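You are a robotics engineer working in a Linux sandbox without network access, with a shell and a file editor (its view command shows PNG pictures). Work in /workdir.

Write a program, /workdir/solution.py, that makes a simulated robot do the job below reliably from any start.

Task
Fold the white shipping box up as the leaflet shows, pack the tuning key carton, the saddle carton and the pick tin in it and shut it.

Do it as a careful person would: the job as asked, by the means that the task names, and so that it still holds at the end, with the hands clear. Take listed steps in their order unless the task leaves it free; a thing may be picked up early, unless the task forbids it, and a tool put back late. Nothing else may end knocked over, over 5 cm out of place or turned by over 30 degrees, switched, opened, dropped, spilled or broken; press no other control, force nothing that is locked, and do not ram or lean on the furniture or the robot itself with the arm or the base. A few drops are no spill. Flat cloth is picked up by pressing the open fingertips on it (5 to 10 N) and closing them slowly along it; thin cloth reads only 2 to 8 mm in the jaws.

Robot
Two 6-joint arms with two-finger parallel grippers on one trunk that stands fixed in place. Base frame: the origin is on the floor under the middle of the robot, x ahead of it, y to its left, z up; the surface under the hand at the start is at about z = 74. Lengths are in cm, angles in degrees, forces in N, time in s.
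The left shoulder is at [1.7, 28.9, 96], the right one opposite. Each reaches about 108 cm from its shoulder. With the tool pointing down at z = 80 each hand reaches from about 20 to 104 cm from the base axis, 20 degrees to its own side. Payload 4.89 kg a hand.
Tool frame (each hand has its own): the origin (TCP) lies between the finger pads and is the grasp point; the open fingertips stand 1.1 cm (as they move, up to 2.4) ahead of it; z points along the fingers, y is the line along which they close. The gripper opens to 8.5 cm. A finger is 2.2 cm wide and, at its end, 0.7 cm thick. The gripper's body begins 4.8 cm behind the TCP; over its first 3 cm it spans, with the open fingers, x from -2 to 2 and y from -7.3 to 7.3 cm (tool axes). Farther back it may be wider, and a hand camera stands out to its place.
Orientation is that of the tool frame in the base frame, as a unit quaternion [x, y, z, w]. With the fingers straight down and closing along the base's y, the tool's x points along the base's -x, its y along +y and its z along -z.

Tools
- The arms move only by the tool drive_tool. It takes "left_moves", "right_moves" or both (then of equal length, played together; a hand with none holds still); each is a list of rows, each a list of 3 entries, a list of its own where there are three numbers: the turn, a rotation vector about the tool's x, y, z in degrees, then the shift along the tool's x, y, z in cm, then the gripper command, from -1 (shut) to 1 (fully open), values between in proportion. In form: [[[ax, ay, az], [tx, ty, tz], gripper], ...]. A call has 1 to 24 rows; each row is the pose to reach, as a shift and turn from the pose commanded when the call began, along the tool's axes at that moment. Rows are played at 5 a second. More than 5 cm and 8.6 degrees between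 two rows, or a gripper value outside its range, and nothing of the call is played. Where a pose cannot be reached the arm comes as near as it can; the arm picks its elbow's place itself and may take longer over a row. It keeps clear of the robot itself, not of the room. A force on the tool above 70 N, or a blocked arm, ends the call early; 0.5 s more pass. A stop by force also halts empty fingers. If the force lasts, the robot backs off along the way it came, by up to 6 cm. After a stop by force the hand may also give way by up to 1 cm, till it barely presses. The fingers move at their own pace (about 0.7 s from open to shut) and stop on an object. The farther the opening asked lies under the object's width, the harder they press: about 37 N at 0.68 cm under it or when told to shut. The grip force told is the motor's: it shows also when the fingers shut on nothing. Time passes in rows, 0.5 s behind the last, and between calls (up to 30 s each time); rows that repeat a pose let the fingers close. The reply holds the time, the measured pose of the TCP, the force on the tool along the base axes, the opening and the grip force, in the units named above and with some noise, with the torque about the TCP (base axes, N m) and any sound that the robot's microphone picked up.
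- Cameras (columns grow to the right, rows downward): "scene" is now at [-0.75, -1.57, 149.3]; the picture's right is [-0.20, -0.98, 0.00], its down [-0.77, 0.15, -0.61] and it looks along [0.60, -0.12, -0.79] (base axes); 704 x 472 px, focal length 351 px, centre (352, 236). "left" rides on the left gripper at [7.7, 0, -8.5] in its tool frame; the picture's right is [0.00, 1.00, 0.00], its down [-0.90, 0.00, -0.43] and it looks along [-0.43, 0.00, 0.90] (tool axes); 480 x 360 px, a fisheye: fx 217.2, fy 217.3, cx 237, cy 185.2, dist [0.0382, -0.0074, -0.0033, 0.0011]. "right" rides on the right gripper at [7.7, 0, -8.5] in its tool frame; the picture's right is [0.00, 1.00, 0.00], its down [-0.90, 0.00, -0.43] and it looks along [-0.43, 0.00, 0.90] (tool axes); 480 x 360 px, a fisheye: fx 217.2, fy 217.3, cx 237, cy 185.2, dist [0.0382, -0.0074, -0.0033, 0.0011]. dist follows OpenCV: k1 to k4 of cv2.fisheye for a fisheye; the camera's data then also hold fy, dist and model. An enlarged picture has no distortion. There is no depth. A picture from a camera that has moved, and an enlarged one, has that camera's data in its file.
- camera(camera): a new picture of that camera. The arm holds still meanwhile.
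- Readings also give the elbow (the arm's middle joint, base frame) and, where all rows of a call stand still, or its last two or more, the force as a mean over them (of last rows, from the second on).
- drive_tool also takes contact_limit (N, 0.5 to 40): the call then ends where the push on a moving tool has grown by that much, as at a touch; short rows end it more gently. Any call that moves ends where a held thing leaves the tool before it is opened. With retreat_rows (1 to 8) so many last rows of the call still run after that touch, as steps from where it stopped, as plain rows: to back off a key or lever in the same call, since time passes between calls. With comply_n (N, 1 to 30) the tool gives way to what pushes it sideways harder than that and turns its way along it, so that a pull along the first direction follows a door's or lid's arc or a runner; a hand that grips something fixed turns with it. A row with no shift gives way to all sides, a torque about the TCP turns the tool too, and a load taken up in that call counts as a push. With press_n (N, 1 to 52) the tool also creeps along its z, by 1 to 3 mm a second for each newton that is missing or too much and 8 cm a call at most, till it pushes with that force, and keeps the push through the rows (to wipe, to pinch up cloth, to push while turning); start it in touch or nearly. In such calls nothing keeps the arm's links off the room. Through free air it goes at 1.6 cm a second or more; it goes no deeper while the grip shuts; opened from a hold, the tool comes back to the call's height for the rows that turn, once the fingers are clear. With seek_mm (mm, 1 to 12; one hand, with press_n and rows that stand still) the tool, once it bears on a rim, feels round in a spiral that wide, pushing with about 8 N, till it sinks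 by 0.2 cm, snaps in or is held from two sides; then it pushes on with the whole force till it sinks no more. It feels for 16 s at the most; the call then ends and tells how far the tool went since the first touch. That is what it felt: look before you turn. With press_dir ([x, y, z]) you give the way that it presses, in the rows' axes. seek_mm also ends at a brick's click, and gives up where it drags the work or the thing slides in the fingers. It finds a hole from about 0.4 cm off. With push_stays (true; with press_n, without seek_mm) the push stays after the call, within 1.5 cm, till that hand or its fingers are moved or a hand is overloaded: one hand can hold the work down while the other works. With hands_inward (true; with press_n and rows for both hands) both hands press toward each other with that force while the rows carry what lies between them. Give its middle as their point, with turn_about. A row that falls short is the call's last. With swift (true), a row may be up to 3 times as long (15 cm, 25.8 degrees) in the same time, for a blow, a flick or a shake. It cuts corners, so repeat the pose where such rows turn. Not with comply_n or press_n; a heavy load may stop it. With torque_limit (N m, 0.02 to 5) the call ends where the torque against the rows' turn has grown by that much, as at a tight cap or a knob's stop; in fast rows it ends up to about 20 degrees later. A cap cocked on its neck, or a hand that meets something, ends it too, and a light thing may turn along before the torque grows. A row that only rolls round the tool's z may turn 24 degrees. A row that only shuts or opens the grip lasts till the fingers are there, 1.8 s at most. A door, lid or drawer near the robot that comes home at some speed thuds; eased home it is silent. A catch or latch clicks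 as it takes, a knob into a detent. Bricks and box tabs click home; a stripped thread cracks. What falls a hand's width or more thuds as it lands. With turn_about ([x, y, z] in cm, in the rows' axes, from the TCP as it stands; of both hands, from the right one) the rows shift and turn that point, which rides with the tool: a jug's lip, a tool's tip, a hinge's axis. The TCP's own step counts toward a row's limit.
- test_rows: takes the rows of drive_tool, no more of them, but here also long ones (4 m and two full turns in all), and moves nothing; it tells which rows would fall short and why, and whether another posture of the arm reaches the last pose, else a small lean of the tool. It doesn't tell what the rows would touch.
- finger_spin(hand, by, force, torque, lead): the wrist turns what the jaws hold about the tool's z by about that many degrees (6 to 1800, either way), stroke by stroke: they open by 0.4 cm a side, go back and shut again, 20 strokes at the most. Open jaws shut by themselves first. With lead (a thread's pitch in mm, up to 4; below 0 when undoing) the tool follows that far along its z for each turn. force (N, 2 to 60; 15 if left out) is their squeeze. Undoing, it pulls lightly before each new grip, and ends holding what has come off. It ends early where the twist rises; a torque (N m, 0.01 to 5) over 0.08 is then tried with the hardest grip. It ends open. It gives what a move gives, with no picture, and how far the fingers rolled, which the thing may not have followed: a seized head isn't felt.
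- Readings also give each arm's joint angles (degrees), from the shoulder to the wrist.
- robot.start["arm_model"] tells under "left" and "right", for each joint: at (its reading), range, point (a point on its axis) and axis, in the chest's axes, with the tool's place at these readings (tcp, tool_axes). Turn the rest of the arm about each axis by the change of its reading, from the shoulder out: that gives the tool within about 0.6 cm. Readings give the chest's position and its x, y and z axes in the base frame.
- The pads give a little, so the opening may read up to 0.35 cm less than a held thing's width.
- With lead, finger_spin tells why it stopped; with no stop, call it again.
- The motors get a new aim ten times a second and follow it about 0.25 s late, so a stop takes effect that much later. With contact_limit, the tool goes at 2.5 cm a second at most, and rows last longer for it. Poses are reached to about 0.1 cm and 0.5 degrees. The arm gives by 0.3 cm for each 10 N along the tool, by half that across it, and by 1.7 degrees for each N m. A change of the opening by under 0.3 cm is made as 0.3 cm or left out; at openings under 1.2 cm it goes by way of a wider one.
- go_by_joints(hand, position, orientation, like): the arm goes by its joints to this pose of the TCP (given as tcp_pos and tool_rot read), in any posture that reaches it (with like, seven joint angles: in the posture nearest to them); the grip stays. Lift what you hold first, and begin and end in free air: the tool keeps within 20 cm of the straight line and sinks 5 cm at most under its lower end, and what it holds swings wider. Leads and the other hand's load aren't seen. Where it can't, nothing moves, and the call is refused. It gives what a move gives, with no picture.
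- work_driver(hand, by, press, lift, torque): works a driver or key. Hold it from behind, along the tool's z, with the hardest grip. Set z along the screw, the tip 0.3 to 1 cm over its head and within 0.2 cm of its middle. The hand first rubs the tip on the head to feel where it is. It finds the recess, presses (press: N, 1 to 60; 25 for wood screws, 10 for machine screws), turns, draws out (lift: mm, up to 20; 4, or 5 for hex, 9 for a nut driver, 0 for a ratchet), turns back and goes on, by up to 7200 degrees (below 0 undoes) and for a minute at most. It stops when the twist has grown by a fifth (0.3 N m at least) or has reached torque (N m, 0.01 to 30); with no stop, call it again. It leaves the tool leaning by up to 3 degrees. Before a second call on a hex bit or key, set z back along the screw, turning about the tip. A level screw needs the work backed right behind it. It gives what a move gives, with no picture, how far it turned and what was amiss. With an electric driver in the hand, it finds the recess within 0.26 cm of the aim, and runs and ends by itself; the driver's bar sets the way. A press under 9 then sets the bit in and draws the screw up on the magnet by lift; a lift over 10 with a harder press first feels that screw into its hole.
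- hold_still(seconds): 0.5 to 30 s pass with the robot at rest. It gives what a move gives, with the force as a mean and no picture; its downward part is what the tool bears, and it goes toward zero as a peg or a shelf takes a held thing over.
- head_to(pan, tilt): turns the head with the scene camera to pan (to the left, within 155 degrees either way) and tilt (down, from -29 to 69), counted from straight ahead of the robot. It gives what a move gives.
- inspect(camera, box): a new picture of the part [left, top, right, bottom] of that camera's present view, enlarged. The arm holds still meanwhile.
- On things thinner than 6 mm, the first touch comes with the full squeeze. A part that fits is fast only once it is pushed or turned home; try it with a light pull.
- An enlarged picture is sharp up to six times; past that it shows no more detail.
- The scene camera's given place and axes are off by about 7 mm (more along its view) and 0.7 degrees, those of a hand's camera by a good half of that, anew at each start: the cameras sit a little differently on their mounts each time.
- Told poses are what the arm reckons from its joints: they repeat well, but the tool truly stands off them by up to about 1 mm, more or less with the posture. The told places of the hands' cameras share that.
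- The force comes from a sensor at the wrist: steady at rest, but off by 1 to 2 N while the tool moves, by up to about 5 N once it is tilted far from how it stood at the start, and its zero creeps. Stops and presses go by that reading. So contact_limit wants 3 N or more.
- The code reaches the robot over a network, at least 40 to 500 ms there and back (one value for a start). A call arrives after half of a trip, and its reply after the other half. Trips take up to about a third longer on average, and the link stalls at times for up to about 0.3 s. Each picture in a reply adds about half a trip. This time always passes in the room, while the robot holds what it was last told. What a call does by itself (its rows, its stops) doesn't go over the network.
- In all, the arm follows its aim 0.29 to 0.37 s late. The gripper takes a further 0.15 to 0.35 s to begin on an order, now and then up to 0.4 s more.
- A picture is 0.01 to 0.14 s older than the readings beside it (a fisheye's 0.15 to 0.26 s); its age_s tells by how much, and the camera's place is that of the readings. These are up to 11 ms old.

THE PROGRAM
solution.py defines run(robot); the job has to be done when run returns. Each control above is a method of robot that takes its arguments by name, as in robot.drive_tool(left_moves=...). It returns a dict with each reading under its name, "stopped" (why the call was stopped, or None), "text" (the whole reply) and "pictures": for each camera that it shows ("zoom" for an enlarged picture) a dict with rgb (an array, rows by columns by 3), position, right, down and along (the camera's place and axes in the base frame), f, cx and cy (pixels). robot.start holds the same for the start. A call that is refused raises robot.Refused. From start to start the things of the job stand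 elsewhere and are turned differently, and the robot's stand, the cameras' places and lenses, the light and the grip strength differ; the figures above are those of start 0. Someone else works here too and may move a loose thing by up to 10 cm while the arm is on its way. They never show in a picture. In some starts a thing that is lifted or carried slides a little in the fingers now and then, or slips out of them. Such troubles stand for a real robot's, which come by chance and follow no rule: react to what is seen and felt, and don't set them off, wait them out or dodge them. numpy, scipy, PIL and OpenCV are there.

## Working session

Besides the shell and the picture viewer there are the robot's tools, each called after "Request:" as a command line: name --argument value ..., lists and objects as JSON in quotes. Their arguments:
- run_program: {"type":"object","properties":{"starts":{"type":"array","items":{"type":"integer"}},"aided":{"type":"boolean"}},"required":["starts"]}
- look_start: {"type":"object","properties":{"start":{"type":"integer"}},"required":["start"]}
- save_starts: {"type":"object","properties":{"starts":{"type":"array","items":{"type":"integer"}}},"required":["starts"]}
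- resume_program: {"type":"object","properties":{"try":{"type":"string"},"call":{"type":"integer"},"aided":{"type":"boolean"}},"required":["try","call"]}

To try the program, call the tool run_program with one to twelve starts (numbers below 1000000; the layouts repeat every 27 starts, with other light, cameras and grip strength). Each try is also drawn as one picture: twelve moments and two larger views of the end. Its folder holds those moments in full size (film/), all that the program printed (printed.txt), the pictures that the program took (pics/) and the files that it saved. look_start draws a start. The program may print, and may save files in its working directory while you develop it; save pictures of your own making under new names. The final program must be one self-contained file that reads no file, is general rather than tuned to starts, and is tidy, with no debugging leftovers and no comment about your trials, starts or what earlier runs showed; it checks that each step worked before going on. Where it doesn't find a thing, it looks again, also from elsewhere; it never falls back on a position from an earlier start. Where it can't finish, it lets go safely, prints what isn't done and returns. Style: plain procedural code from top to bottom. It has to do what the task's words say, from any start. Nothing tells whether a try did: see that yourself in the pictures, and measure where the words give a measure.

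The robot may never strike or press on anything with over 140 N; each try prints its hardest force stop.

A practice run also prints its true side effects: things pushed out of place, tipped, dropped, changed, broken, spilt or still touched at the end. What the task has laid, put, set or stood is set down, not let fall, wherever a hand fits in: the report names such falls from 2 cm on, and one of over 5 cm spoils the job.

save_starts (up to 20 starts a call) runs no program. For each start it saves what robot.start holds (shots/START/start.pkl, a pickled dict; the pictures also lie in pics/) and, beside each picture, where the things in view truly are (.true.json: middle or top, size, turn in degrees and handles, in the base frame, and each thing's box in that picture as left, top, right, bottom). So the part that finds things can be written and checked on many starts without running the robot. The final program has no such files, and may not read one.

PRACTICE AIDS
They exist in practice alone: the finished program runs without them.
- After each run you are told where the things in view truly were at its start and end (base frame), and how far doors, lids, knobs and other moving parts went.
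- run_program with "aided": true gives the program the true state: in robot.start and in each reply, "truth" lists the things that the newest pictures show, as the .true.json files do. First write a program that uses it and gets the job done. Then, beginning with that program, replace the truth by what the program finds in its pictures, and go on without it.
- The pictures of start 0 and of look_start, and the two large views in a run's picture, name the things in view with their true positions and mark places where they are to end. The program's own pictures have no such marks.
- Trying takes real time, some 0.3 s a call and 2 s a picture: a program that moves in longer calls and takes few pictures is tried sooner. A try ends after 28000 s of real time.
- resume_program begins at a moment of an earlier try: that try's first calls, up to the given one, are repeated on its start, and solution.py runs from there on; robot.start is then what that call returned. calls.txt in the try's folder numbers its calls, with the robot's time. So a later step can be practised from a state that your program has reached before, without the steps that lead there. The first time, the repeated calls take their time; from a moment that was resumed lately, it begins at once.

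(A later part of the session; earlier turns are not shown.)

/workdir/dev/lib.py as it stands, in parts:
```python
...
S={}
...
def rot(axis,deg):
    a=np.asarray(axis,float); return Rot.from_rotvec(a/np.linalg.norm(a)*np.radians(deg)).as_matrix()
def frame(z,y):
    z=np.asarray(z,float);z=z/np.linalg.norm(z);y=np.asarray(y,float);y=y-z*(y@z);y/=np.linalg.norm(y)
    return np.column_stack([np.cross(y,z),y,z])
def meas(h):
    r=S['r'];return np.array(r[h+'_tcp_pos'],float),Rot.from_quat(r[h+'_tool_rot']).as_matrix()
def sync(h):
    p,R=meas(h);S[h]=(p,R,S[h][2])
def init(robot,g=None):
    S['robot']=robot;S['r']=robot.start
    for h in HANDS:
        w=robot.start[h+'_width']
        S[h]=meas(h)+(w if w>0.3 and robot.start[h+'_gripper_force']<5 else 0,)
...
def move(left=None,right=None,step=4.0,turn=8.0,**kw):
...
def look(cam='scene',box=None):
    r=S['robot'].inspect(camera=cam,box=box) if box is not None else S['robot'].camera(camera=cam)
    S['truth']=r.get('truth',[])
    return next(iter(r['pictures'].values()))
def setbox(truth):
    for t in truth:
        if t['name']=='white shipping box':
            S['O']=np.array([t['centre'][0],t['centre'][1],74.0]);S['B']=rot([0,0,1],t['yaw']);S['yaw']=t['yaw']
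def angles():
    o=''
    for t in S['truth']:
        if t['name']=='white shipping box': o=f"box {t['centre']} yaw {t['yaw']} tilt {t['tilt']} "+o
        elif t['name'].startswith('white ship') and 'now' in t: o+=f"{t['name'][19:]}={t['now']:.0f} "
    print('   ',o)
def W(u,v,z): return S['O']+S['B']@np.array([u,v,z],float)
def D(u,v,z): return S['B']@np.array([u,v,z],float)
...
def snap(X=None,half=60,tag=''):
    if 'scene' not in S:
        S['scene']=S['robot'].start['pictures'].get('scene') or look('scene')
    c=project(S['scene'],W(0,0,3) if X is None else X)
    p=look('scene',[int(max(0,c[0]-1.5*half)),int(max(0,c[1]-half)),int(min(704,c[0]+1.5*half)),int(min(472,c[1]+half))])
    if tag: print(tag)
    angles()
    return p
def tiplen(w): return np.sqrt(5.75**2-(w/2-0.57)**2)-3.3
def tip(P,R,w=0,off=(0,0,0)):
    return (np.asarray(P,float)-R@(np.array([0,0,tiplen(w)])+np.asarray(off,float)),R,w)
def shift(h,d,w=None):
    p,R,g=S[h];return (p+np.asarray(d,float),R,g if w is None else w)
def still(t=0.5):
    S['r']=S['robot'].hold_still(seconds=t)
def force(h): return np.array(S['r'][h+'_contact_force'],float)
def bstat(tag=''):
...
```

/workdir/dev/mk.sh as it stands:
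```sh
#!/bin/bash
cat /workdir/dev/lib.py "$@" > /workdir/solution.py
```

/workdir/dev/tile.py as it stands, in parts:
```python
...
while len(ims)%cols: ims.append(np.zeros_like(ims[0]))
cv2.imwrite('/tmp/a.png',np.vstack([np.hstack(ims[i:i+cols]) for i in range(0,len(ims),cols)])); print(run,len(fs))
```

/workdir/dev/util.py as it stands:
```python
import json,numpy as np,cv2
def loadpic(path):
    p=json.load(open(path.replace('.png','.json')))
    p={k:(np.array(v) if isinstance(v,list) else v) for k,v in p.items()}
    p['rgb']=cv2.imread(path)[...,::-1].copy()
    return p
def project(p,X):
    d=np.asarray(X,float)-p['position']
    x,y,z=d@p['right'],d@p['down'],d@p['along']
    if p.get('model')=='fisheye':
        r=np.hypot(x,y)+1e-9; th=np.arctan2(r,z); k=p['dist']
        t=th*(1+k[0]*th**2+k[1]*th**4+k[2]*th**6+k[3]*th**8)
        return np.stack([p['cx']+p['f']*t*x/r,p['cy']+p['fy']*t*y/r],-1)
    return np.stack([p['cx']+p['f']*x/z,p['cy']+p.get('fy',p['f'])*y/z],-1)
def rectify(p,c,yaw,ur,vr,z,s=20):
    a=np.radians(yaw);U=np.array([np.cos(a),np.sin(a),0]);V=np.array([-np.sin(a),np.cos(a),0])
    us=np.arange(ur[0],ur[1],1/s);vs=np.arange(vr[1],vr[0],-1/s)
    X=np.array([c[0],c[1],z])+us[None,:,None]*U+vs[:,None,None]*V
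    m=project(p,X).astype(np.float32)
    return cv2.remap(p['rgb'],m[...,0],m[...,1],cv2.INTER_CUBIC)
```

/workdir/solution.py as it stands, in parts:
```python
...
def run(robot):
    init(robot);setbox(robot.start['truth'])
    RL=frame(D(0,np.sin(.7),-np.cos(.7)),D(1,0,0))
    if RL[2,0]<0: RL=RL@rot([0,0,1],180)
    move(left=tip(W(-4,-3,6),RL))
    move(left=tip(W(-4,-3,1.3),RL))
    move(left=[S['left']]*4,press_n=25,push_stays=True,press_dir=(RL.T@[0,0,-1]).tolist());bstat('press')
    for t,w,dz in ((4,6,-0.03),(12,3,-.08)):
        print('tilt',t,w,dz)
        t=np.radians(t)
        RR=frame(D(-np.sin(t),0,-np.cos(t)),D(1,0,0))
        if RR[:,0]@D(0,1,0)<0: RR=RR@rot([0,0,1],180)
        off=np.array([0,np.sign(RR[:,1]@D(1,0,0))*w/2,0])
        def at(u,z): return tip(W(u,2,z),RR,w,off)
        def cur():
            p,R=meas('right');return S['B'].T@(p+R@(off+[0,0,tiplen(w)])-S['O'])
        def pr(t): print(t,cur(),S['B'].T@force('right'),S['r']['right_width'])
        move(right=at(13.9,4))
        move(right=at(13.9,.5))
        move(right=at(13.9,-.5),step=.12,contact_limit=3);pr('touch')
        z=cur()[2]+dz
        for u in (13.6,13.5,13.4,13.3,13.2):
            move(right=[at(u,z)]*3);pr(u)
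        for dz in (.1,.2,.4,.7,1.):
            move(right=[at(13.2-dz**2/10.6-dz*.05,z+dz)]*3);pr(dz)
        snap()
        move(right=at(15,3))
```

Request:
run_program --starts '[1]' --aided true

```text
start 1: the program ran to its end; ended at 48 s after 33 calls; force stops 0; side effects: po box is still touched; picture: runs/009_start1/film.png
truly, at the start (base frame, cm): white shipping box middle [58.8, -9.7, 74.1], turned 172.0 degrees; tuning key carton middle [43.0, 4.2, 75.2], turned 114.0 degrees; white shipping box inside top [58.8, -9.9, 74.3], turned 172.0 degrees; saddle carton middle [67.4, 16.8, 75.0], turned 165.0 degrees; pick tin middle [78.7, 15.8, 74.9], turned -1.0 degrees; folded yellow t-shirt middle [55.2, 35.5, 77.1], turned -89.0 degrees; folded yellow t-shirt middle [55.5, 35.9, 75.0], turned -91.0 degrees; white shipping box inner wall middle [61.0, 6.4, 74.1], turned to -0.0 degrees (shut 90.0, open 0.0); white shipping box wall top middle [60.6, 3.5, 74.1], turned to -0.0 degrees (shut 90.0, open 0.0); white shipping box back wall middle [57.5, -19.9, 74.1], turned to -0.0 degrees (shut 90.0, open 0.0); white shipping box right back ear middle [46.8, -18.4, 74.1], turned to 0.0 degrees (shut 90.0, open 0.0); white shipping box front wall middle [60.2, 0.5, 74.1], turned to -0.0 degrees (shut 90.0, open 0.0); white shipping box right front ear middle [49.5, 1.9, 74.1], turned to -0.0 degrees (shut 90.0, open 0.0); white shipping box lid middle [56.2, -29.6, 74.1], turned to 0.0 degrees (shut 90.0, open 0.0); white shipping box right lid wing middle [46.5, -28.7, 74.1], turned to 0.0 degrees (shut 90.0, open 0.0); white shipping box right side middle [48.1, -8.3, 74.1], turned to -0.0 degrees (shut 90.0, open 0.0)
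truly, at the end (base frame, cm): white shipping box middle [59.0, -9.8, 74.1], turned 172.0 degrees; tuning key carton middle [43.0, 4.2, 75.2], turned 114.0 degrees; white shipping box inside top [59.0, -9.9, 74.3], turned 172.0 degrees; saddle carton middle [67.4, 16.8, 75.0], turned 165.0 degrees; pick tin middle [78.7, 15.8, 74.9], turned -1.0 degrees; white shipping box right side middle [48.3, -8.3, 74.2], turned to 0.4 degrees (shut 90.0, open 0.0); white shipping box front wall middle [60.3, 0.5, 74.2], turned to 0.0 degrees (shut 90.0, open 0.0); white shipping box left side middle [69.7, -11.2, 74.2], turned to 0.0 degrees (shut 90.0, open 0.0); white shipping box left front ear middle [71.0, -1.0, 74.2], turned to -0.0 degrees (shut 90.0, open 0.0); white shipping box wall top middle [60.7, 3.4, 74.2], turned to -0.0 degrees (shut 90.0, open 0.0); white shipping box right back ear middle [46.9, -18.5, 74.2], turned to 0.0 degrees (shut 90.0, open 0.0); white shipping box inner wall middle [61.1, 6.4, 74.2], turned to -0.0 degrees (shut 90.0, open 0.0); white shipping box right front ear middle [49.6, 1.8, 74.2], turned to 0.0 degrees (shut 90.0, open 0.0); white shipping box back wall middle [57.6, -20.0, 74.1], turned to 0.0 degrees (shut 90.0, open 0.0); white shipping box left back ear middle [68.3, -21.3, 74.2], turned to 0.0 degrees (shut 90.0, open 0.0); white shipping box right lid wing middle [46.7, -28.8, 74.2], turned to -0.0 degrees (shut 90.0, open 0.0)
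truly, parts that move: white shipping box inner wall turns from 90 (shut) to 0 (open) degrees: -0 at the start, -0 to -0 on the way, -0 at the end; white shipping box wall top turns from 90 (shut) to 0 (open) degrees: -0 at the start, -0 to -0 on the way, -0 at the end; white shipping box back wall turns from 90 (shut) to 0 (open) degrees: -0 at the start, -0 to -0 on the way, 0 at the end; white shipping box right back ear turns from 90 (shut) to 0 (open) degrees: 0 at the start, 0 to 0 on the way, 0 at the end; white shipping box front wall turns from 90 (shut) to 0 (open) degrees: -0 at the start, -0 to -0 on the way, 0 at the end; white shipping box right front ear turns from 90 (shut) to 0 (open) degrees: -0 at the start, -0 to -0 on the way, 0 at the end; white shipping box lid turns from 90 (shut) to 0 (open) degrees: 0 at the start, 0 to 0 on the way, -0 at the end; white shipping box right lid wing turns from 90 (shut) to 0 (open) degrees: 0 at the start, 0 to 0 on the way, -0 at the end
press | l tip[-4.03 -2.97  0.94] F[ 6.9 -1.6 25. ] w0.0 | r tip[ 5.04 10.95 31.11] F[-0.3  0.2  0. ] w8.5  
tilt 4 6 -0.03
touch [13.95  1.92  0.07] [-0.11  0.79  0.3 ] 5.93
13.6 [13.56  1.99  0.06] [1.16 0.37 1.6 ] 5.95
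13.5 [13.45  1.99  0.07] [1.88 0.26 2.4 ] 5.95
13.4 [13.4   2.05  0.04] [1.29 0.89 2.5 ] 5.95
13.3 [13.33  2.04  0.06] [3.24 0.66 2.5 ] 6.0
13.2 [13.3   2.03  0.05] [4.6  1.05 2.8 ] 6.0
0.1 [13.3   2.04  0.06] [5.02 0.91 1.  ] 6.0
0.2 [13.29  2.02  0.14] [ 4.95  0.7  -0.2 ] 6.0
0.4 [13.26  2.05  0.36] [ 5.15  0.72 -1.1 ] 6.0
0.7 [13.26  2.08  0.61] [ 4.4   1.02 -0.9 ] 6.0
1.0 [13.19  2.07  0.93] [ 3.97  0.46 -1.4 ] 5.95
    box [58.9, -9.7, 74.1] yaw 172.0 tilt 0 right side=9 front wall=0 left side=0 right back ear=0 left front ear=-0 wall top=-0 right front ear=0 inner wall=-0 back wall=0 left back ear=0 right lid wing=-0 
tilt 12 3 -0.08
touch [13.94  2.07  0.14] [-0.15  0.38  0.  ] 3.0
13.6 [13.53  1.93  0.12] [0.89 1.54 2.6 ] 3.05
13.5 [13.52  1.93  0.12] [1.57 1.03 2.7 ] 3.05
13.4 [13.41  1.94  0.12] [2.22 0.72 2.3 ] 3.05
13.3 [13.3   1.92  0.12] [1.78 0.96 2.3 ] 3.05
13.2 [13.19  1.97  0.11] [2.38 1.04 2.2 ] 3.05
0.1 [13.18  1.97  0.13] [ 2.1  0.9 -0.5] 3.05
0.2 [13.15  1.99  0.25] [ 3.01  0.83 -1.  ] 3.07
0.4 [13.16  1.97  0.46] [ 2.99  1.03 -1.5 ] 3.07
0.7 [13.04  1.97  0.81] [ 0.1   0.72 -0.2 ] 3.0
1.0 [13.    1.98  1.02] [ 0.64  0.49 -0.5 ] 3.0
    box [59.0, -9.8, 74.1] yaw 172.0 tilt 0 right side=0 front wall=0 left side=0 right back ear=0 left front ear=-0 wall top=-0 inner wall=-0 right front ear=0 back wall=0 left back ear=0 right lid wing=-0
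```

```bash
cd /workdir
cat > dev/e.py <<'EOF'
def run(robot):
    init(robot);setbox(robot.start['truth'])
    RL=frame(D(0,np.sin(.7),-np.cos(.7)),D(1,0,0))
    if RL[2,0]<0: RL=RL@rot([0,0,1],180)
    move(left=tip(W(-4,-3,6),RL))
    move(left=tip(W(-4,-3,1.3),RL))
    move(left=[S['left']]*4,press_n=20,push_stays=True,press_dir=(RL.T@[0,0,-1]).tolist());bstat('press')
    t=np.radians(5);w=5
    RR=frame(D(-np.sin(t),0,-np.cos(t)),D(1,0,0))
    if RR[:,0]@D(0,1,0)<0: RR=RR@rot([0,0,1],180)
    off=np.array([0,np.sign(RR[:,1]@D(1,0,0))*w/2,0])
    def at(u,z): return tip(W(u,2,z),RR,w,off)
    def cur():
        p,R=meas('right');return S['B'].T@(p+R@(off+[0,0,tiplen(w)])-S['O'])
    def pr(t): print(t,cur(),S['B'].T@force('right'),S['r']['right_width'])
    move(right=at(13.9,4))
    move(right=at(13.9,.5))
    move(right=at(13.9,-.5),step=.12,contact_limit=3);pr('touch')
    z=cur()[2]-.02
    move(right=[at(13.45,z)]);pr('near')
    move(right=[at(13.45,z)]*6,press_n=4,press_dir=(RR.T@D(-1,0,0)).tolist());pr('pressed')
    c=cur();r0=c[0]-8.15
    def arc(a,dr): a=np.radians(a);return at(8.15+(r0-dr)*np.cos(a),z+(r0-dr)*np.sin(a))
    for a in (10,20,30,45):
        move(right=[arc(b,.1+b*.012) for b in np.linspace(a-(10 if a<40 else 15),a,5)],step=.3);pr(a)
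    def sn(): 
        snap(W(8,0,3),45)
    sn()
    for a in (60,90,105,120,140):
        h=3.2 if a<130 else 2.6
        u=8.15+.15+h/np.tan(np.radians(a))
        if a<90: u=8.15+5.2*np.cos(np.radians(a))+.2
        move(right=[at(u,h)]*3,step=1);pr(f'fold {a}')
        sn()
        move(right=[at(12.5,2.0 if a<100 else 2.6)]*3,step=1);pr('back');sn()
    still(20);sn()
EOF
dev/mk.sh dev/e.py; sed -i "s/elif t\['name'\].startswith('white ship') and 'now' in t:/elif t['name'].startswith('white ship') and abs(t.get('now',0))>1:/" dev/lib.py; dev/mk.sh dev/e.py
```

```text
(no output)
```

Request:
run_program --starts '[1]' --aided true

```text
start 1: the program ran to its end; ended at 70 s after 35 calls; force stops 0; side effects: po box is still touched; picture: runs/010_start1/film.png
truly, at the start (base frame, cm): white shipping box middle [58.8, -9.7, 74.1], turned 172.0 degrees; tuning key carton middle [43.0, 4.2, 75.2], turned 114.0 degrees; white shipping box inside top [58.8, -9.9, 74.3], turned 172.0 degrees; saddle carton middle [67.4, 16.8, 75.0], turned 165.0 degrees; pick tin middle [78.7, 15.8, 74.9], turned -1.0 degrees; folded yellow t-shirt middle [55.2, 35.5, 77.1], turned -89.0 degrees; folded yellow t-shirt middle [55.5, 35.9, 75.0], turned -91.0 degrees; white shipping box inner wall middle [61.0, 6.4, 74.1], turned to -0.0 degrees (shut 90.0, open 0.0); white shipping box wall top middle [60.6, 3.5, 74.1], turned to -0.0 degrees (shut 90.0, open 0.0); white shipping box back wall middle [57.5, -19.9, 74.1], turned to -0.0 degrees (shut 90.0, open 0.0); white shipping box right back ear middle [46.8, -18.4, 74.1], turned to 0.0 degrees (shut 90.0, open 0.0); white shipping box front wall middle [60.2, 0.5, 74.1], turned to -0.0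 degrees (shut 90.0, open 0.0); white shipping box right front ear middle [49.5, 1.9, 74.1], turned to -0.0 degrees (shut 90.0, open 0.0); white shipping box lid middle [56.2, -29.6, 74.1], turned to 0.0 degrees (shut 90.0, open 0.0); white shipping box right lid wing middle [46.5, -28.7, 74.1], turned to 0.0 degrees (shut 90.0, open 0.0); white shipping box right side middle [48.1, -8.3, 74.1], turned to -0.0 degrees (shut 90.0, open 0.0)
truly, at the end (base frame, cm): white shipping box middle [59.0, -9.8, 74.1], turned 173.0 degrees; tuning key carton middle [43.0, 4.2, 75.2], turned 114.0 degrees; white shipping box inside top [59.0, -9.9, 74.3], turned 173.0 degrees; saddle carton middle [67.4, 16.8, 75.0], turned 165.0 degrees; pick tin middle [78.7, 15.8, 74.9], turned -1.0 degrees; white shipping box right side middle [48.3, -8.4, 74.2], turned to 0.1 degrees (shut 90.0, open 0.0); white shipping box front wall middle [60.3, 0.5, 74.2], turned to 0.0 degrees (shut 90.0, open 0.0); white shipping box left side middle [69.8, -11.1, 74.2], turned to 0.0 degrees (shut 90.0, open 0.0); white shipping box left front ear middle [71.0, -1.0, 74.2], turned to 0.0 degrees (shut 90.0, open 0.0); white shipping box right back ear middle [47.0, -18.6, 74.2], turned to -0.0 degrees (shut 90.0, open 0.0); white shipping box wall top middle [60.7, 3.4, 74.2], turned to -0.0 degrees (shut 90.0, open 0.0); white shipping box inner wall middle [61.1, 6.4, 74.2], turned to -0.0 degrees (shut 90.0, open 0.0); white shipping box right front ear middle [49.6, 1.8, 74.2], turned to -0.0 degrees (shut 90.0, open 0.0); white shipping box back wall middle [57.7, -20.0, 74.1], turned to 0.0 degrees (shut 90.0, open 0.0); white shipping box left back ear middle [68.5, -21.3, 74.2], turned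 to 0.0 degrees (shut 90.0, open 0.0); white shipping box right lid wing middle [46.8, -28.8, 74.2], turned to 0.0 degrees (shut 90.0, open 0.0)
truly, parts that move: white shipping box inner wall turns from 90 (shut) to 0 (open) degrees: -0 at the start, -0 to -0 on the way, -0 at the end; white shipping box wall top turns from 90 (shut) to 0 (open) degrees: -0 at the start, -0 to -0 on the way, -0 at the end; white shipping box back wall turns from 90 (shut) to 0 (open) degrees: -0 at the start, -0 to -0 on the way, 0 at the end; white shipping box right back ear turns from 90 (shut) to 0 (open) degrees: 0 at the start, 0 to 0 on the way, -0 at the end; white shipping box front wall turns from 90 (shut) to 0 (open) degrees: -0 at the start, -0 to -0 on the way, 0 at the end; white shipping box right front ear turns from 90 (shut) to 0 (open) degrees: -0 at the start, -0 to -0 on the way, -0 at the end; white shipping box lid turns from 90 (shut) to 0 (open) degrees: 0 at the start, 0 to 0 on the way, -0 at the end; white shipping box right lid wing turns from 90 (shut) to 0 (open) degrees: 0 at the start, 0 to 0 on the way, 0 at the end
press | l tip[-4.   -2.99  0.94] F[ 5.9 -1.5 21.2] w0.0 | r tip[ 5.02 10.95 31.11] F[0.3 0.1 0.2] w8.5  
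touch [13.95  1.97  0.09] [0.37 0.25 0.3 ] 4.97
near [13.43  1.93  0.08] [ 0.93 -0.17  1.9 ] 4.99
pressed [13.33  1.97  0.05] [2.77 0.39 0.4 ] 5.04
10 [13.14  2.07  0.79] [ 4.63  0.85 -1.8 ] 5.04
20 [12.62  1.98  1.69] [ 0.28  0.85 -0.2 ] 4.97
30 [12.12  2.02  2.44] [ 0.06  0.31 -0.2 ] 4.97
45 [11.23  2.06  3.26] [ 0.32 -0.16 -0.2 ] 4.97
    box [59.0, -9.8, 74.1] yaw 173.0 tilt 0 
fold 60 [10.84  2.05  3.17] [ 0.54  0.48 -0.2 ] 4.97
    box [59.0, -9.8, 74.1] yaw 173.0 tilt 0 
back [12.35  2.03  1.98] [-0.24  0.27  0.4 ] 4.97
    box [59.0, -9.8, 74.1] yaw 173.0 tilt 0 
fold 90 [8.23 2.06 3.19] [0.06 0.31 0.1 ] 4.97
    box [59.0, -9.8, 74.1] yaw 173.0 tilt 0 
back [12.4   2.06  2.  ] [-0.54  0.23  0.4 ] 4.97
    box [59.0, -9.8, 74.1] yaw 173.0 tilt 0 
fold 105 [7.34 2.04 3.2 ] [0.23 0.54 0.2 ] 4.97
    box [59.0, -9.8, 74.1] yaw 173.0 tilt 0 
back [12.4   2.02  2.54] [-0.59  0.62 -0.3 ] 4.97
    box [59.0, -9.8, 74.1] yaw 173.0 tilt 0 
fold 120 [6.3  2.01 3.16] [0.13 0.52 0.4 ] 4.97
    box [59.0, -9.8, 74.1] yaw 173.0 tilt 0 
back [12.4   2.08  2.58] [-0.47  0.44  0.  ] 4.97
    box [59.0, -9.8, 74.1] yaw 173.0 tilt 0 
fold 140 [5.13 2.   2.58] [0.27 0.24 0.  ] 4.97
    box [59.0, -9.8, 74.1] yaw 173.0 tilt 0 
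back [12.38  2.03  2.59] [-0.09 -0.11 -0.2 ] 4.97
    box [59.0, -9.8, 74.1] yaw 173.0 tilt 0 
    box [59.0, -9.8, 74.1] yaw 173.0 tilt 0
```

```bash
cd /workdir; python3 - <<'EOF'
s=open('dev/e.py').read()
s=s.replace('W(-4,-3,','W(-4,0,').replace('W(u,2,z)','W(u,0,z)').replace('press_n=20','press_n=25').replace('press_n=4,','press_n=9,').replace('(13.45,z)]*6','(13.45,z)]*8')
s=s.replace("for a in (10,20,30,45):","for a in (5,10,15,20,25,30,35,40,45):").replace("arc(b,.1+b*.012) for b in np.linspace(a-(10 if a<40 else 15),a,5)","arc(b,.15+b*.004) for b in np.linspace(a-5,a,4)")
s=s.replace("    sn()\n    for a in (60","    sn()\n    if force('right')@force('right')<1: return\n    for a in (60")
open('dev/e.py','w').write(s)
EOF
dev/mk.sh dev/e.py
```

```text
(no output)
```

Request:
run_program --starts '[1]' --aided true

```text
start 1: the program ran to its end; ended at 78 s after 40 calls; force stops 0; side effects: po box is still touched; picture: runs/011_start1/film.png
truly, at the start (base frame, cm): white shipping box middle [58.8, -9.7, 74.1], turned 172.0 degrees; tuning key carton middle [43.0, 4.2, 75.2], turned 114.0 degrees; white shipping box inside top [58.8, -9.9, 74.3], turned 172.0 degrees; saddle carton middle [67.4, 16.8, 75.0], turned 165.0 degrees; pick tin middle [78.7, 15.8, 74.9], turned -1.0 degrees; folded yellow t-shirt middle [55.2, 35.5, 77.1], turned -89.0 degrees; folded yellow t-shirt middle [55.5, 35.9, 75.0], turned -91.0 degrees; white shipping box inner wall middle [61.0, 6.4, 74.1], turned to -0.0 degrees (shut 90.0, open 0.0); white shipping box wall top middle [60.6, 3.5, 74.1], turned to -0.0 degrees (shut 90.0, open 0.0); white shipping box back wall middle [57.5, -19.9, 74.1], turned to -0.0 degrees (shut 90.0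, open 0.0); white shipping box right back ear middle [46.8, -18.4, 74.1], turned to 0.0 degrees (shut 90.0, open 0.0); white shipping box front wall middle [60.2, 0.5, 74.1], turned to -0.0 degrees (shut 90.0, open 0.0); white shipping box right front ear middle [49.5, 1.9, 74.1], turned to -0.0 degrees (shut 90.0, open 0.0); white shipping box lid middle [56.2, -29.6, 74.1], turned to 0.0 degrees (shut 90.0, open 0.0); white shipping box right lid wing middle [46.5, -28.7, 74.1], turned to 0.0 degrees (shut 90.0, open 0.0); white shipping box right side middle [48.1, -8.3, 74.1], turned to -0.0 degrees (shut 90.0, open 0.0)
truly, at the end (base frame, cm): white shipping box middle [59.6, -9.8, 74.1], turned 172.0 degrees; tuning key carton middle [43.0, 4.2, 75.2], turned 114.0 degrees; white shipping box inside top [59.5, -10.0, 74.3], turned 172.0 degrees; saddle carton middle [67.4, 16.8, 75.0], turned 165.0 degrees; pick tin middle [78.7, 15.8, 74.9], turned -1.0 degrees; white shipping box right side middle [49.0, -8.4, 75.0], turned to 19.0 degrees (shut 90.0, open 0.0); white shipping box left side middle [70.3, -11.2, 74.2], turned to 0.0 degrees (shut 90.0, open 0.0); white shipping box front wall middle [60.9, 0.4, 74.2], turned to 0.1 degrees (shut 90.0, open 0.0); white shipping box right front ear middle [50.3, 1.8, 75.0], turned to 0.0 degrees (shut 90.0, open 0.0); white shipping box right back ear middle [47.7, -18.6, 75.0], turned to 0.0 degrees (shut 90.0, open 0.0); white shipping box left front ear middle [71.6, -1.0, 74.2], turned to 0.0 degrees (shut 90.0, open 0.0); white shipping box wall top middle [61.3, 3.4, 74.2], turned to -0.0 degrees (shut 90.0, open 0.0); white shipping box back wall middle [58.2, -20.0, 74.2], turned to 0.0 degrees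 (shut 90.0, open 0.0); white shipping box left back ear middle [68.9, -21.4, 74.2], turned to 0.1 degrees (shut 90.0, open 0.0); white shipping box inner wall middle [61.7, 6.3, 74.2], turned to -0.0 degrees (shut 90.0, open 0.0); white shipping box right lid wing middle [47.3, -28.8, 74.2], turned to 0.0 degrees (shut 90.0, open 0.0)
truly, parts that move: white shipping box inner wall turns from 90 (shut) to 0 (open) degrees: -0 at the start, -0 to -0 on the way, -0 at the end; white shipping box wall top turns from 90 (shut) to 0 (open) degrees: -0 at the start, -0 to -0 on the way, -0 at the end; white shipping box back wall turns from 90 (shut) to 0 (open) degrees: -0 at the start, -0 to -0 on the way, 0 at the end; white shipping box right back ear turns from 90 (shut) to 0 (open) degrees: 0 at the start, 0 to 0 on the way, 0 at the end; white shipping box front wall turns from 90 (shut) to 0 (open) degrees: -0 at the start, -0 to 0.1 on the way, 0.1 at the end; white shipping box right front ear turns from 90 (shut) to 0 (open) degrees: -0 at the start, -0 to -0 on the way, 0 at the end; white shipping box lid turns from 90 (shut) to 0 (open) degrees: 0 at the start, 0 to 0 on the way, -0 at the end; white shipping box right lid wing turns from 90 (shut) to 0 (open) degrees: 0 at the start, 0 to 0 on the way, 0 at the end
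press | l tip[-4.05 -0.01  0.94] F[ 7.2 -1.9 25.4] w0.0 | r tip[ 5.04 10.95 31.11] F[-0.4  0.   0.4] w8.5  
touch [14.01 -0.04  0.08] [0.02 0.61 0.1 ] 5.04
near [13.39  0.01  0.06] [-0.11  0.79  0.9 ] 5.04
pressed [13.06 -0.01  0.03] [7.03 0.99 1.1 ] 5.16
5 [12.98 -0.01  0.36] [ 9.63  1.15 -0.6 ] 5.21
10 [12.89  0.02  0.76] [ 9.76  0.97 -1.1 ] 5.21
15 [12.78 -0.    1.22] [10.34  1.15 -1.  ] 5.23
20 [12.69  0.02  1.51] [11.16  1.06 -0.8 ] 5.23
25 [12.53  0.01  1.92] [10.93  0.53 -0.5 ] 5.23
30 [12.31  0.02  2.37] [10.75  1.11  1.1 ] 5.23
35 [12.08  0.    2.75] [11.92  1.37  2.7 ] 5.28
40 [11.83  0.03  3.08] [12.86  1.91  4.6 ] 5.28
45 [11.54  0.    3.43] [12.64 -0.85  5.4 ] 5.28
    box [59.2, -9.8, 74.1] yaw 173.0 tilt 0 right side=41 
fold 60 [11.29  0.02  3.57] [17.95  0.91 11.7 ] 5.45
    box [59.2, -9.8, 74.1] yaw 173.0 tilt 0 right side=43 
back [12.43  0.03  2.1 ] [5.72 1.01 2.7 ] 5.16
    box [59.2, -9.8, 74.1] yaw 173.0 tilt 0 right side=23 
fold 90 [8.03 0.02 3.21] [0.69 0.8  0.  ] 5.04
    box [59.6, -9.8, 74.1] yaw 173.0 tilt 0 right side=20 
back [12.22  0.05  1.98] [-0.06  0.4   0.1 ] 5.04
    box [59.6, -9.8, 74.1] yaw 173.0 tilt 0 right side=19 
fold 105 [7.21 0.09 3.22] [ 0.42 -0.14  0.  ] 5.04
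    box [59.6, -9.8, 74.1] yaw 173.0 tilt 0 right side=19 
back [12.18  0.02  2.59] [0.26 0.34 0.2 ] 5.04
    box [59.6, -9.8, 74.1] yaw 173.0 tilt 0 right side=19 
fold 120 [ 6.17 -0.    3.24] [0.54 0.48 0.1 ] 5.04
    box [59.6, -9.8, 74.1] yaw 173.0 tilt 0 right side=19 
back [12.22  0.02  2.59] [-0.13  0.18  0.2 ] 5.04
    box [59.6, -9.8, 74.1] yaw 173.0 tilt 0 right side=19 
fold 140 [4.94 0.06 2.65] [0.23 0.54 0.2 ] 5.04
    box [59.6, -9.8, 74.1] yaw 173.0 tilt 0 right side=19 
back [12.19  0.04  2.58] [ 0.13  0.52 -0.4 ] 5.04
    box [59.6, -9.8, 74.1] yaw 173.0 tilt 0 right side=19 
    box [59.6, -9.8, 74.1] yaw 172.0 tilt 0 right side=19
```

```bash
cd /workdir
cat > /tmp/m.py <<'EOF'
import sys,pickle; sys.path.insert(0,'dev')
from util import *
ims=[]
for s in [0,2,3,4,7,8,9,11,15,16,21,24]:
    p=pickle.load(open(f'shots/{s}/start.pkl','rb'))['pictures']['scene']
    im=rectify(p,[0,0],-90,[-40,80],[10,110],74,3).copy()
    for x in range(20,110,20): cv2.line(im,(0,(110-x)*3),(360,(110-x)*3),(0,255,255),1);cv2.putText(im,str(x),(0,(110-x)*3),0,.4,(255,255,0))
    for y in range(-60,40,20): cv2.line(im,((40-y)*3,0),((40-y)*3,300),(0,255,255),1);cv2.putText(im,str(y),((40-y)*3,295),0,.4,(255,255,0))
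    cv2.putText(im,str(s),(30,25),0,.8,(255,0,0),2);ims.append(im)
cv2.imwrite('/tmp/a.png',np.vstack([np.hstack(ims[i:i+4]) for i in (0,4,8)])[...,::-1])
EOF
python3 /tmp/m.py
```

```text
(no output)
```

View /tmp/a.png

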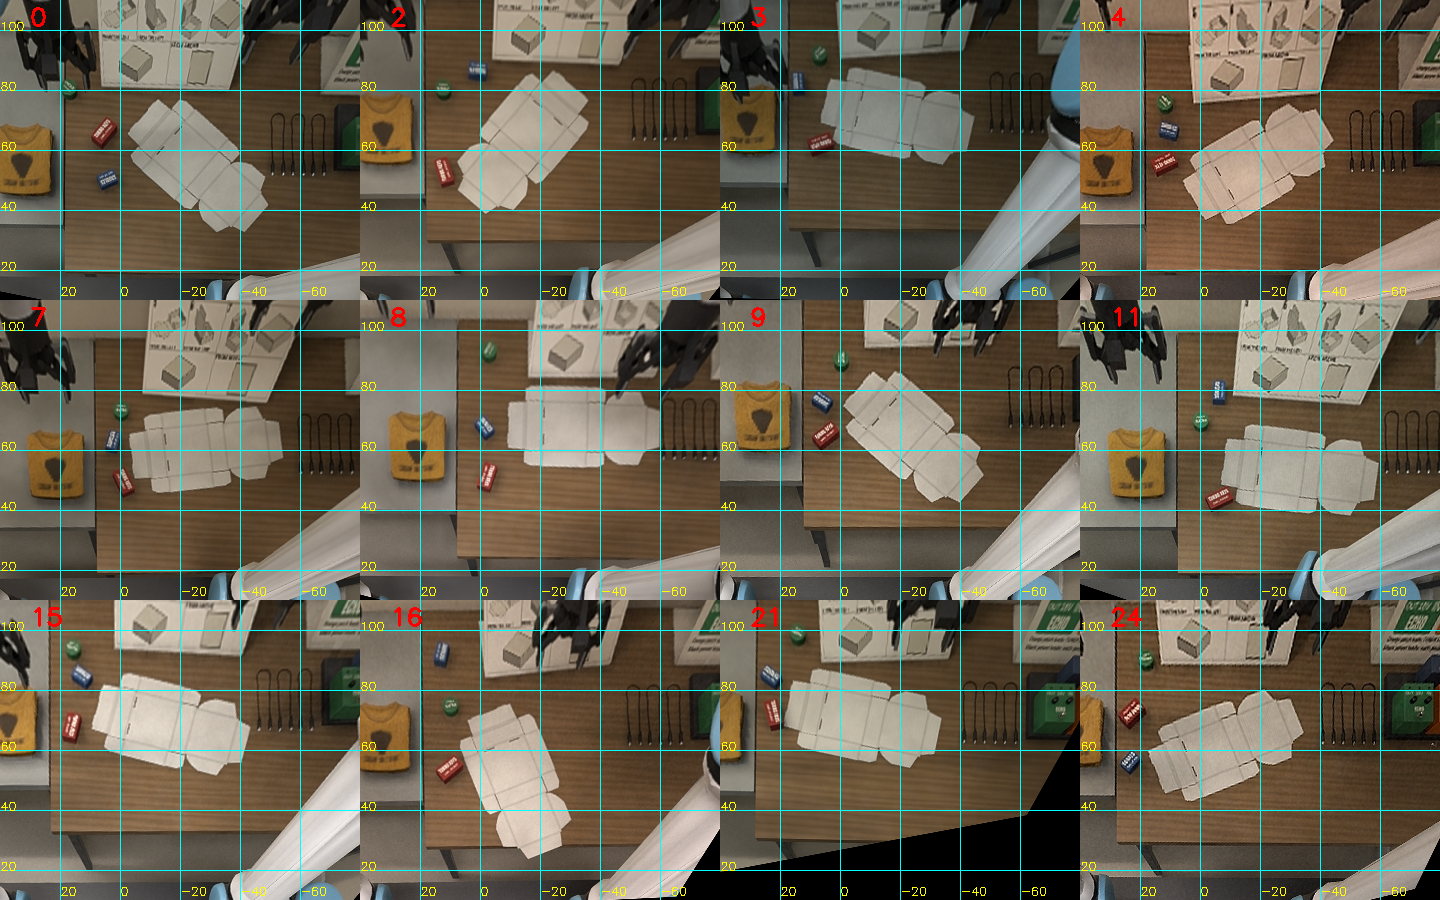

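```bash
cd /workdir
cat > dev/steps.py <<'EOF'
UP=np.array([0,0,1.])
TIP=np.array([[sx*x,sy*y,z] for x,y,z in ((.8,.3,0),(1.1,.3,-.3),(.65,.72,-.6)) for sx in(-1,1) for sy in(-1,1)])
def sin(a): return np.sin(np.radians(a))
def cos(a): return np.cos(np.radians(a))
def V(*a): return np.array(a,float)
def lean(toward,deg,cam):
    """box-frame tool orientation: top leaning toward a direction, camera on the side cam"""
    z=-(np.asarray(toward,float)*sin(deg)+UP*cos(deg));x=np.asarray(cam,float);x=x-z*(x@z);x/=np.linalg.norm(x)
    return np.column_stack([x,np.cross(z,x),z])
def P(p,R,w=0,side=0):
    """box-frame tip point (side=+-1: that finger's pad face) -> world pose"""
    return tip(W(*p),S['B']@R,w,(0,side*w/2,0))
def here(h,side=0):
    p,R=meas(h);w=S[h][2];return S['B'].T@(p+R@V(0,side*w/2,tiplen(w))-S['O'])
def bforce(h): return S['B'].T@force(h)
def go(h,path,**kw): return move(**{h:path},**kw)
def press(h,n,d=(0,0,-1),rows=4,stay=True):
    kw=dict(push_stays=True) if stay else {}
    go(h,[S[h]]*rows,press_n=n,press_dir=(S[h][1].T@S['B']@V(*d)).tolist(),**kw)
def reach(R,n): return np.max(TIP@R.T@n)
def hold(h,u,v,R,w=3,n=25):
    z=.3+reach(R,-UP)
    go(h,P((u,v,z+9),R,w));go(h,P((u,v,z+.25),R,w),step=2)
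    press(h,n)
def release(h,up=9):
    sync(h);go(h,shift(h,[0,0,up]),step=2)
def edge_lift(h,H,e,L,cam,upto=42):
    R=lean(e,5,cam);w=5;side=np.sign(R[:,1]@e);H=V(*H)
    def at(r,z): return P(H*[1,1,0]+e*r+UP*z,R,w,side)
    go(h,at(L+.7,8));go(h,at(L+.7,.45),step=2)
    go(h,at(L+.7,-.5),step=.12,contact_limit=3);z=here(h,side)[2]-.02
    go(h,at(L+.1,z))
    press(h,9,-e,8,False);r0=(here(h,side)-H)@e
    print('edge',z,r0,bforce(h))
    go(h,[at((r0-.15-.004*a)*cos(a),z+(r0-.15-.004*a)*sin(a)) for a in np.arange(0,upto+1,2.)]);print('lifted',bforce(h))
    a=upto;go(h,[at(r0*cos(a-10)+.1,z+r0*sin(a-10)),at(r0*cos(a-20)+.3,z+r0*sin(a-20)),at(r0+1,z+r0*sin(a-20))],step=.5)
def tip_path(H,e,n,L,R,angs,s=1.6):
    out=[];H=V(*H);z=R[:,2];el=np.degrees(np.arctan2(-z@n,-z@e));m=-e*sin(el)+n*cos(el)
    for a in angs:
        d=e*cos(a)+n*sin(a);t=-e*sin(a)+n*cos(a)
        p=H+d*L-t*.15+z*s-m*reach(R,m) if a<el else H+d*(L-s)-t*(.15+reach(R,t))
        p[2]=max(p[2],reach(R,-UP)+.08)
        out.append(p)
    return out
def fold_side(h,sg,upto=114):
    e=V(sg,0,0);H=(sg*8.15,0,.15);cam=V(0,1,0)
    edge_lift(h,H,e,5.3,cam)
    R=lean(e,25,cam);pts=tip_path(H,e,UP,5.3,R,np.linspace(15,upto,20))
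    go(h,[shift(h,S['B']@e*1.5+UP*2),P(pts[0]+e*1.5+UP*4,R,2),P(pts[0]+e*1.5+UP,R),P(pts[0]+e*1.5+UP,R),P(pts[0]+e*.5,R)],step=2)
    go(h,[P(p,R) for p in pts]);print('over',bforce(h));snap(half=50)
    go(h,[P(p,R) for p in pts[::-1][:8]]+[P(pts[-8]+e*1+UP*5,R)],step=2);snap(half=50)
def fold_ear(h,su,sv,upto=112):
    e=V(0,sv,0);n=V(-su,0,0);H=V(su*8.15,sv*7.3,3.3);R=lean(e,10,V(0,sv,0))
    def at(a): 
        t=-e*sin(a)+n*cos(a);return H+(e*cos(a)+n*sin(a))*4.3-t*(.15+reach(R,t))
    go(h,P(at(0)-n*1.5+UP*6,R));go(h,[P(at(0)-n*1.5,R)],step=2)
    go(h,[P(at(a),R) for a in np.linspace(0,upto,20)]);print('over',bforce(h));snap(half=50)
    go(h,[P(at(a),R) for a in np.linspace(upto,upto-35,5)]+[P(at(upto-35)+UP*6,R)],step=2);snap(half=50)
def refresh():
    snap(half=70);setbox(S['truth'])
def drag(h,poses):
    R=lean(V(0,1,0),0,V(1,0,0))
    go(h,P((0,5,8),R,8.5));go(h,P((0,5,.55),R,8.5),step=2);press(h,8,stay=False);print(here(h),bforce(h))
    p=S['B'].T@(S[h][0]-S['O']);path=[]
    for x,y,a in poses:
        B=rot(UP,a);path.append((V(x,y,74)+B@p,B@R,8.5))
    go(h,path,step=1.5,turn=4,press_n=8);print(bforce(h));release(h)
EOF
cat > dev/e.py <<'EOF'
def run(robot):
    init(robot);setbox(robot.start['truth'])
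    drag('right',[(58.8,-15,168),(48,-17,165)])
    refresh()
    go('right',P((14,6,14),lean(V(0,1,0),0,V(0,1,0)),5))
    hold('left',-1,0,lean(V(0,-1,0),40,V(0,1,0)));bstat('hold')
    fold_side('right',1);bstat()
    go('right',[P((12,12,14),lean(V(0,1,0),0,V(0,1,0)),5),P((-12,12,14),lean(V(0,1,0),0,V(0,1,0)),5)]);bstat()
    fold_side('right',-1);bstat()
EOF
sed -i 's#cat /workdir/dev/lib.py#cat /workdir/dev/lib.py /workdir/dev/steps.py#' dev/mk.sh; dev/mk.sh dev/e.py
```

```text
(no output)
```

Request:
run_program --starts '[1]' --aided true

```text
start 1: the program ran to its end; ended at 79 s after 35 calls; force stops 0; side effects: po box is still touched; picture: runs/012_start1/film.png
truly, at the start (base frame, cm): white shipping box middle [58.8, -9.7, 74.1], turned 172.0 degrees; tuning key carton middle [43.0, 4.2, 75.2], turned 114.0 degrees; white shipping box inside top [58.8, -9.9, 74.3], turned 172.0 degrees; saddle carton middle [67.4, 16.8, 75.0], turned 165.0 degrees; pick tin middle [78.7, 15.8, 74.9], turned -1.0 degrees; folded yellow t-shirt middle [55.2, 35.5, 77.1], turned -89.0 degrees; folded yellow t-shirt middle [55.5, 35.9, 75.0], turned -91.0 degrees; white shipping box inner wall middle [61.0, 6.4, 74.1], turned to -0.0 degrees (shut 90.0, open 0.0); white shipping box wall top middle [60.6, 3.5, 74.1], turned to -0.0 degrees (shut 90.0, open 0.0); white shipping box back wall middle [57.5, -19.9, 74.1], turned to -0.0 degrees (shut 90.0, open 0.0); white shipping box right back ear middle [46.8, -18.4, 74.1], turned to 0.0 degrees (shut 90.0, open 0.0); white shipping box front wall middle [60.2, 0.5, 74.1], turned to -0.0 degrees (shut 90.0, open 0.0); white shipping box right front ear middle [49.5, 1.9, 74.1],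 turned to -0.0 degrees (shut 90.0, open 0.0); white shipping box lid middle [56.2, -29.6, 74.1], turned to 0.0 degrees (shut 90.0, open 0.0); white shipping box right lid wing middle [46.5, -28.7, 74.1], turned to 0.0 degrees (shut 90.0, open 0.0); white shipping box right side middle [48.1, -8.3, 74.1], turned to -0.0 degrees (shut 90.0, open 0.0)
truly, at the end (base frame, cm): white shipping box middle [51.4, -14.7, 74.1], turned 167.0 degrees; tuning key carton middle [42.2, 5.1, 75.2], turned 112.0 degrees; white shipping box inside top [51.3, -14.8, 74.3], turned 167.0 degrees; saddle carton middle [67.4, 16.8, 75.0], turned 165.0 degrees; pick tin middle [78.7, 15.8, 74.9], turned -1.0 degrees; white shipping box left side middle [60.8, -16.8, 76.3], turned to 54.9 degrees (shut 90.0, open 0.0); white shipping box front wall middle [53.6, -4.6, 74.2], turned to 0.1 degrees (shut 90.0, open 0.0); white shipping box right side middle [41.9, -12.5, 76.3], turned to 54.3 degrees (shut 90.0, open 0.0); white shipping box left front ear middle [63.0, -6.7, 76.3], turned to 0.1 degrees (shut 90.0, open 0.0); white shipping box wall top middle [54.3, -1.7, 74.2], turned to -0.0 degrees (shut 90.0, open 0.0); white shipping box back wall middle [49.1, -24.7, 74.2], turned to 0.0 degrees (shut 90.0, open 0.0); white shipping box left back ear middle [58.6, -26.8, 76.3], turned to 0.0 degrees (shut 90.0, open 0.0); white shipping box right front ear middle [44.1, -2.5, 76.3], turned to 0.3 degrees (shut 90.0, open 0.0); white shipping box inner wall middle [54.9, 1.2, 74.2], turned to 0.0 degrees (shut 90.0, open 0.0); white shipping box right back ear middle [39.7, -22.6, 76.3], turned to 0.0 degrees (shut 90.0, open 0.0); white shipping box lid middle [47.0, -34.3, 74.2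], turned to -0.0 degrees (shut 90.0, open 0.0)
truly, parts that move: white shipping box inner wall turns from 90 (shut) to 0 (open) degrees: -0 at the start, -0 to -0 on the way, 0 at the end; white shipping box wall top turns from 90 (shut) to 0 (open) degrees: -0 at the start, -0 to -0 on the way, -0 at the end; white shipping box back wall turns from 90 (shut) to 0 (open) degrees: -0 at the start, -0 to -0 on the way, 0 at the end; white shipping box right back ear turns from 90 (shut) to 0 (open) degrees: 0 at the start, 0 to 0 on the way, 0 at the end; white shipping box front wall turns from 90 (shut) to 0 (open) degrees: -0 at the start, -0 to 0.1 on the way, 0.1 at the end; white shipping box right front ear turns from 90 (shut) to 0 (open) degrees: -0 at the start, -0 to 0.3 on the way, 0.3 at the end; white shipping box lid turns from 90 (shut) to 0 (open) degrees: 0 at the start, 0 to 0 on the way, -0 at the end; white shipping box right lid wing turns from 90 (shut) to 0 (open) degrees: 0 at the start, 0 to 0 on the way, 0 at the end
[-0.02  4.93  0.28] [1.93 1.38 8.1 ]
[-3.89 -1.05  9.2 ]
    box [51.7, -14.7, 74.2] yaw 167.0 tilt 0 
hold | l tip[-1.07  0.03  0.95] F[ 5.  -1.3 24.6] w3.1 | r tip[14.15  5.95 13.75] F[-0.4 -0.1  0. ] w5.0  
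edge 0.03225761889684575 5.138495626592858 [ 8.58 -0.28  1.4 ]
lifted [10.76 -0.39  3.9 ]
over [3.56 1.03 1.1 ]
    box [52.6, -14.9, 74.1] yaw 168.0 tilt 0 right side=107 
    box [52.6, -14.9, 74.1] yaw 168.0 tilt 0 right side=55 
 | l tip[-1.41 -0.08  0.92] F[-4.3 -4.  25.7] w3.2 | r tip[10.38  0.03  8.65] F[ 0.1  1.6 -0.9] w0.0  
 | l tip[-1.4  -0.08  0.92] F[-4.  -1.  25.8] w3.2 | r tip[-12.19  12.04  14.23] F[-0.1 -0.2  0. ] w5.0  
edge 0.0613015026548811 5.748969229277069 [-9.45  0.49  0.2 ]
lifted [-8.39  1.66  3.2 ]
over [-12.46   0.61   7.6 ]
    box [51.4, -14.6, 74.1] yaw 167.0 tilt 0 left side=106 right side=54 
    box [51.4, -14.7, 74.1] yaw 167.0 tilt 0 left side=55 right side=54 
 | l tip[-0.97 -0.14  0.92] F[ 7.4 -6.1 25. ] w3.2 | r tip[-10.48  -0.05   8.44] F[-0.2 -0.8  0. ] w0.0
```

```bash
cd /workdir
tail -3 runs/012_start1/calls.txt; cat > dev/e.py <<'EOF'
def run(robot):
    init(robot);S['left']=S['left'][:2]+(3,);S['O']=V(51.4,-14.7,74);S['B']=rot(UP,167)
    release('left',8)
    go('right',[P((-12,10,16),lean(V(0,1,0),0,V(0,1,0)),0),P((14,10,16),lean(V(0,1,0),0,V(0,1,0)),0)])
    hold('left',-3,0,lean(V(0,-1,0),40,V(0,1,0)),w=0);refresh()
    e=V(1,0,0);H=(8.15,0,.15);R=lean(e,15,e)
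    go('right',P((14,3,10),R))
    def fold(a0,a1,wait):
        pts=tip_path(H,e,UP,5.3,R,np.linspace(a0,a1,16),1.3)
        go('right',[P(p+V(0,1.5,0),R) for p in pts]+[P(pts[-1]+V(0,1.5,0),R)]*2);print(a1,'over',bforce('right'),here('right'));snap(half=50)
        if wait: still(wait);print('waited',bforce('right'))
        go('right',[P(p+V(0,1.5,0),R) for p in pts[::-1]]);snap(half=50)
    fold(45,110,0);fold(45,110,25);fold(45,130,0);fold(45,150,0);fold(45,172,0)
    still(25);snap(half=50)
EOF
dev/mk.sh dev/e.py
```

```text
33 75.2 s inspect
34 79.2 s drive_tool
35 79.3 s inspect
```

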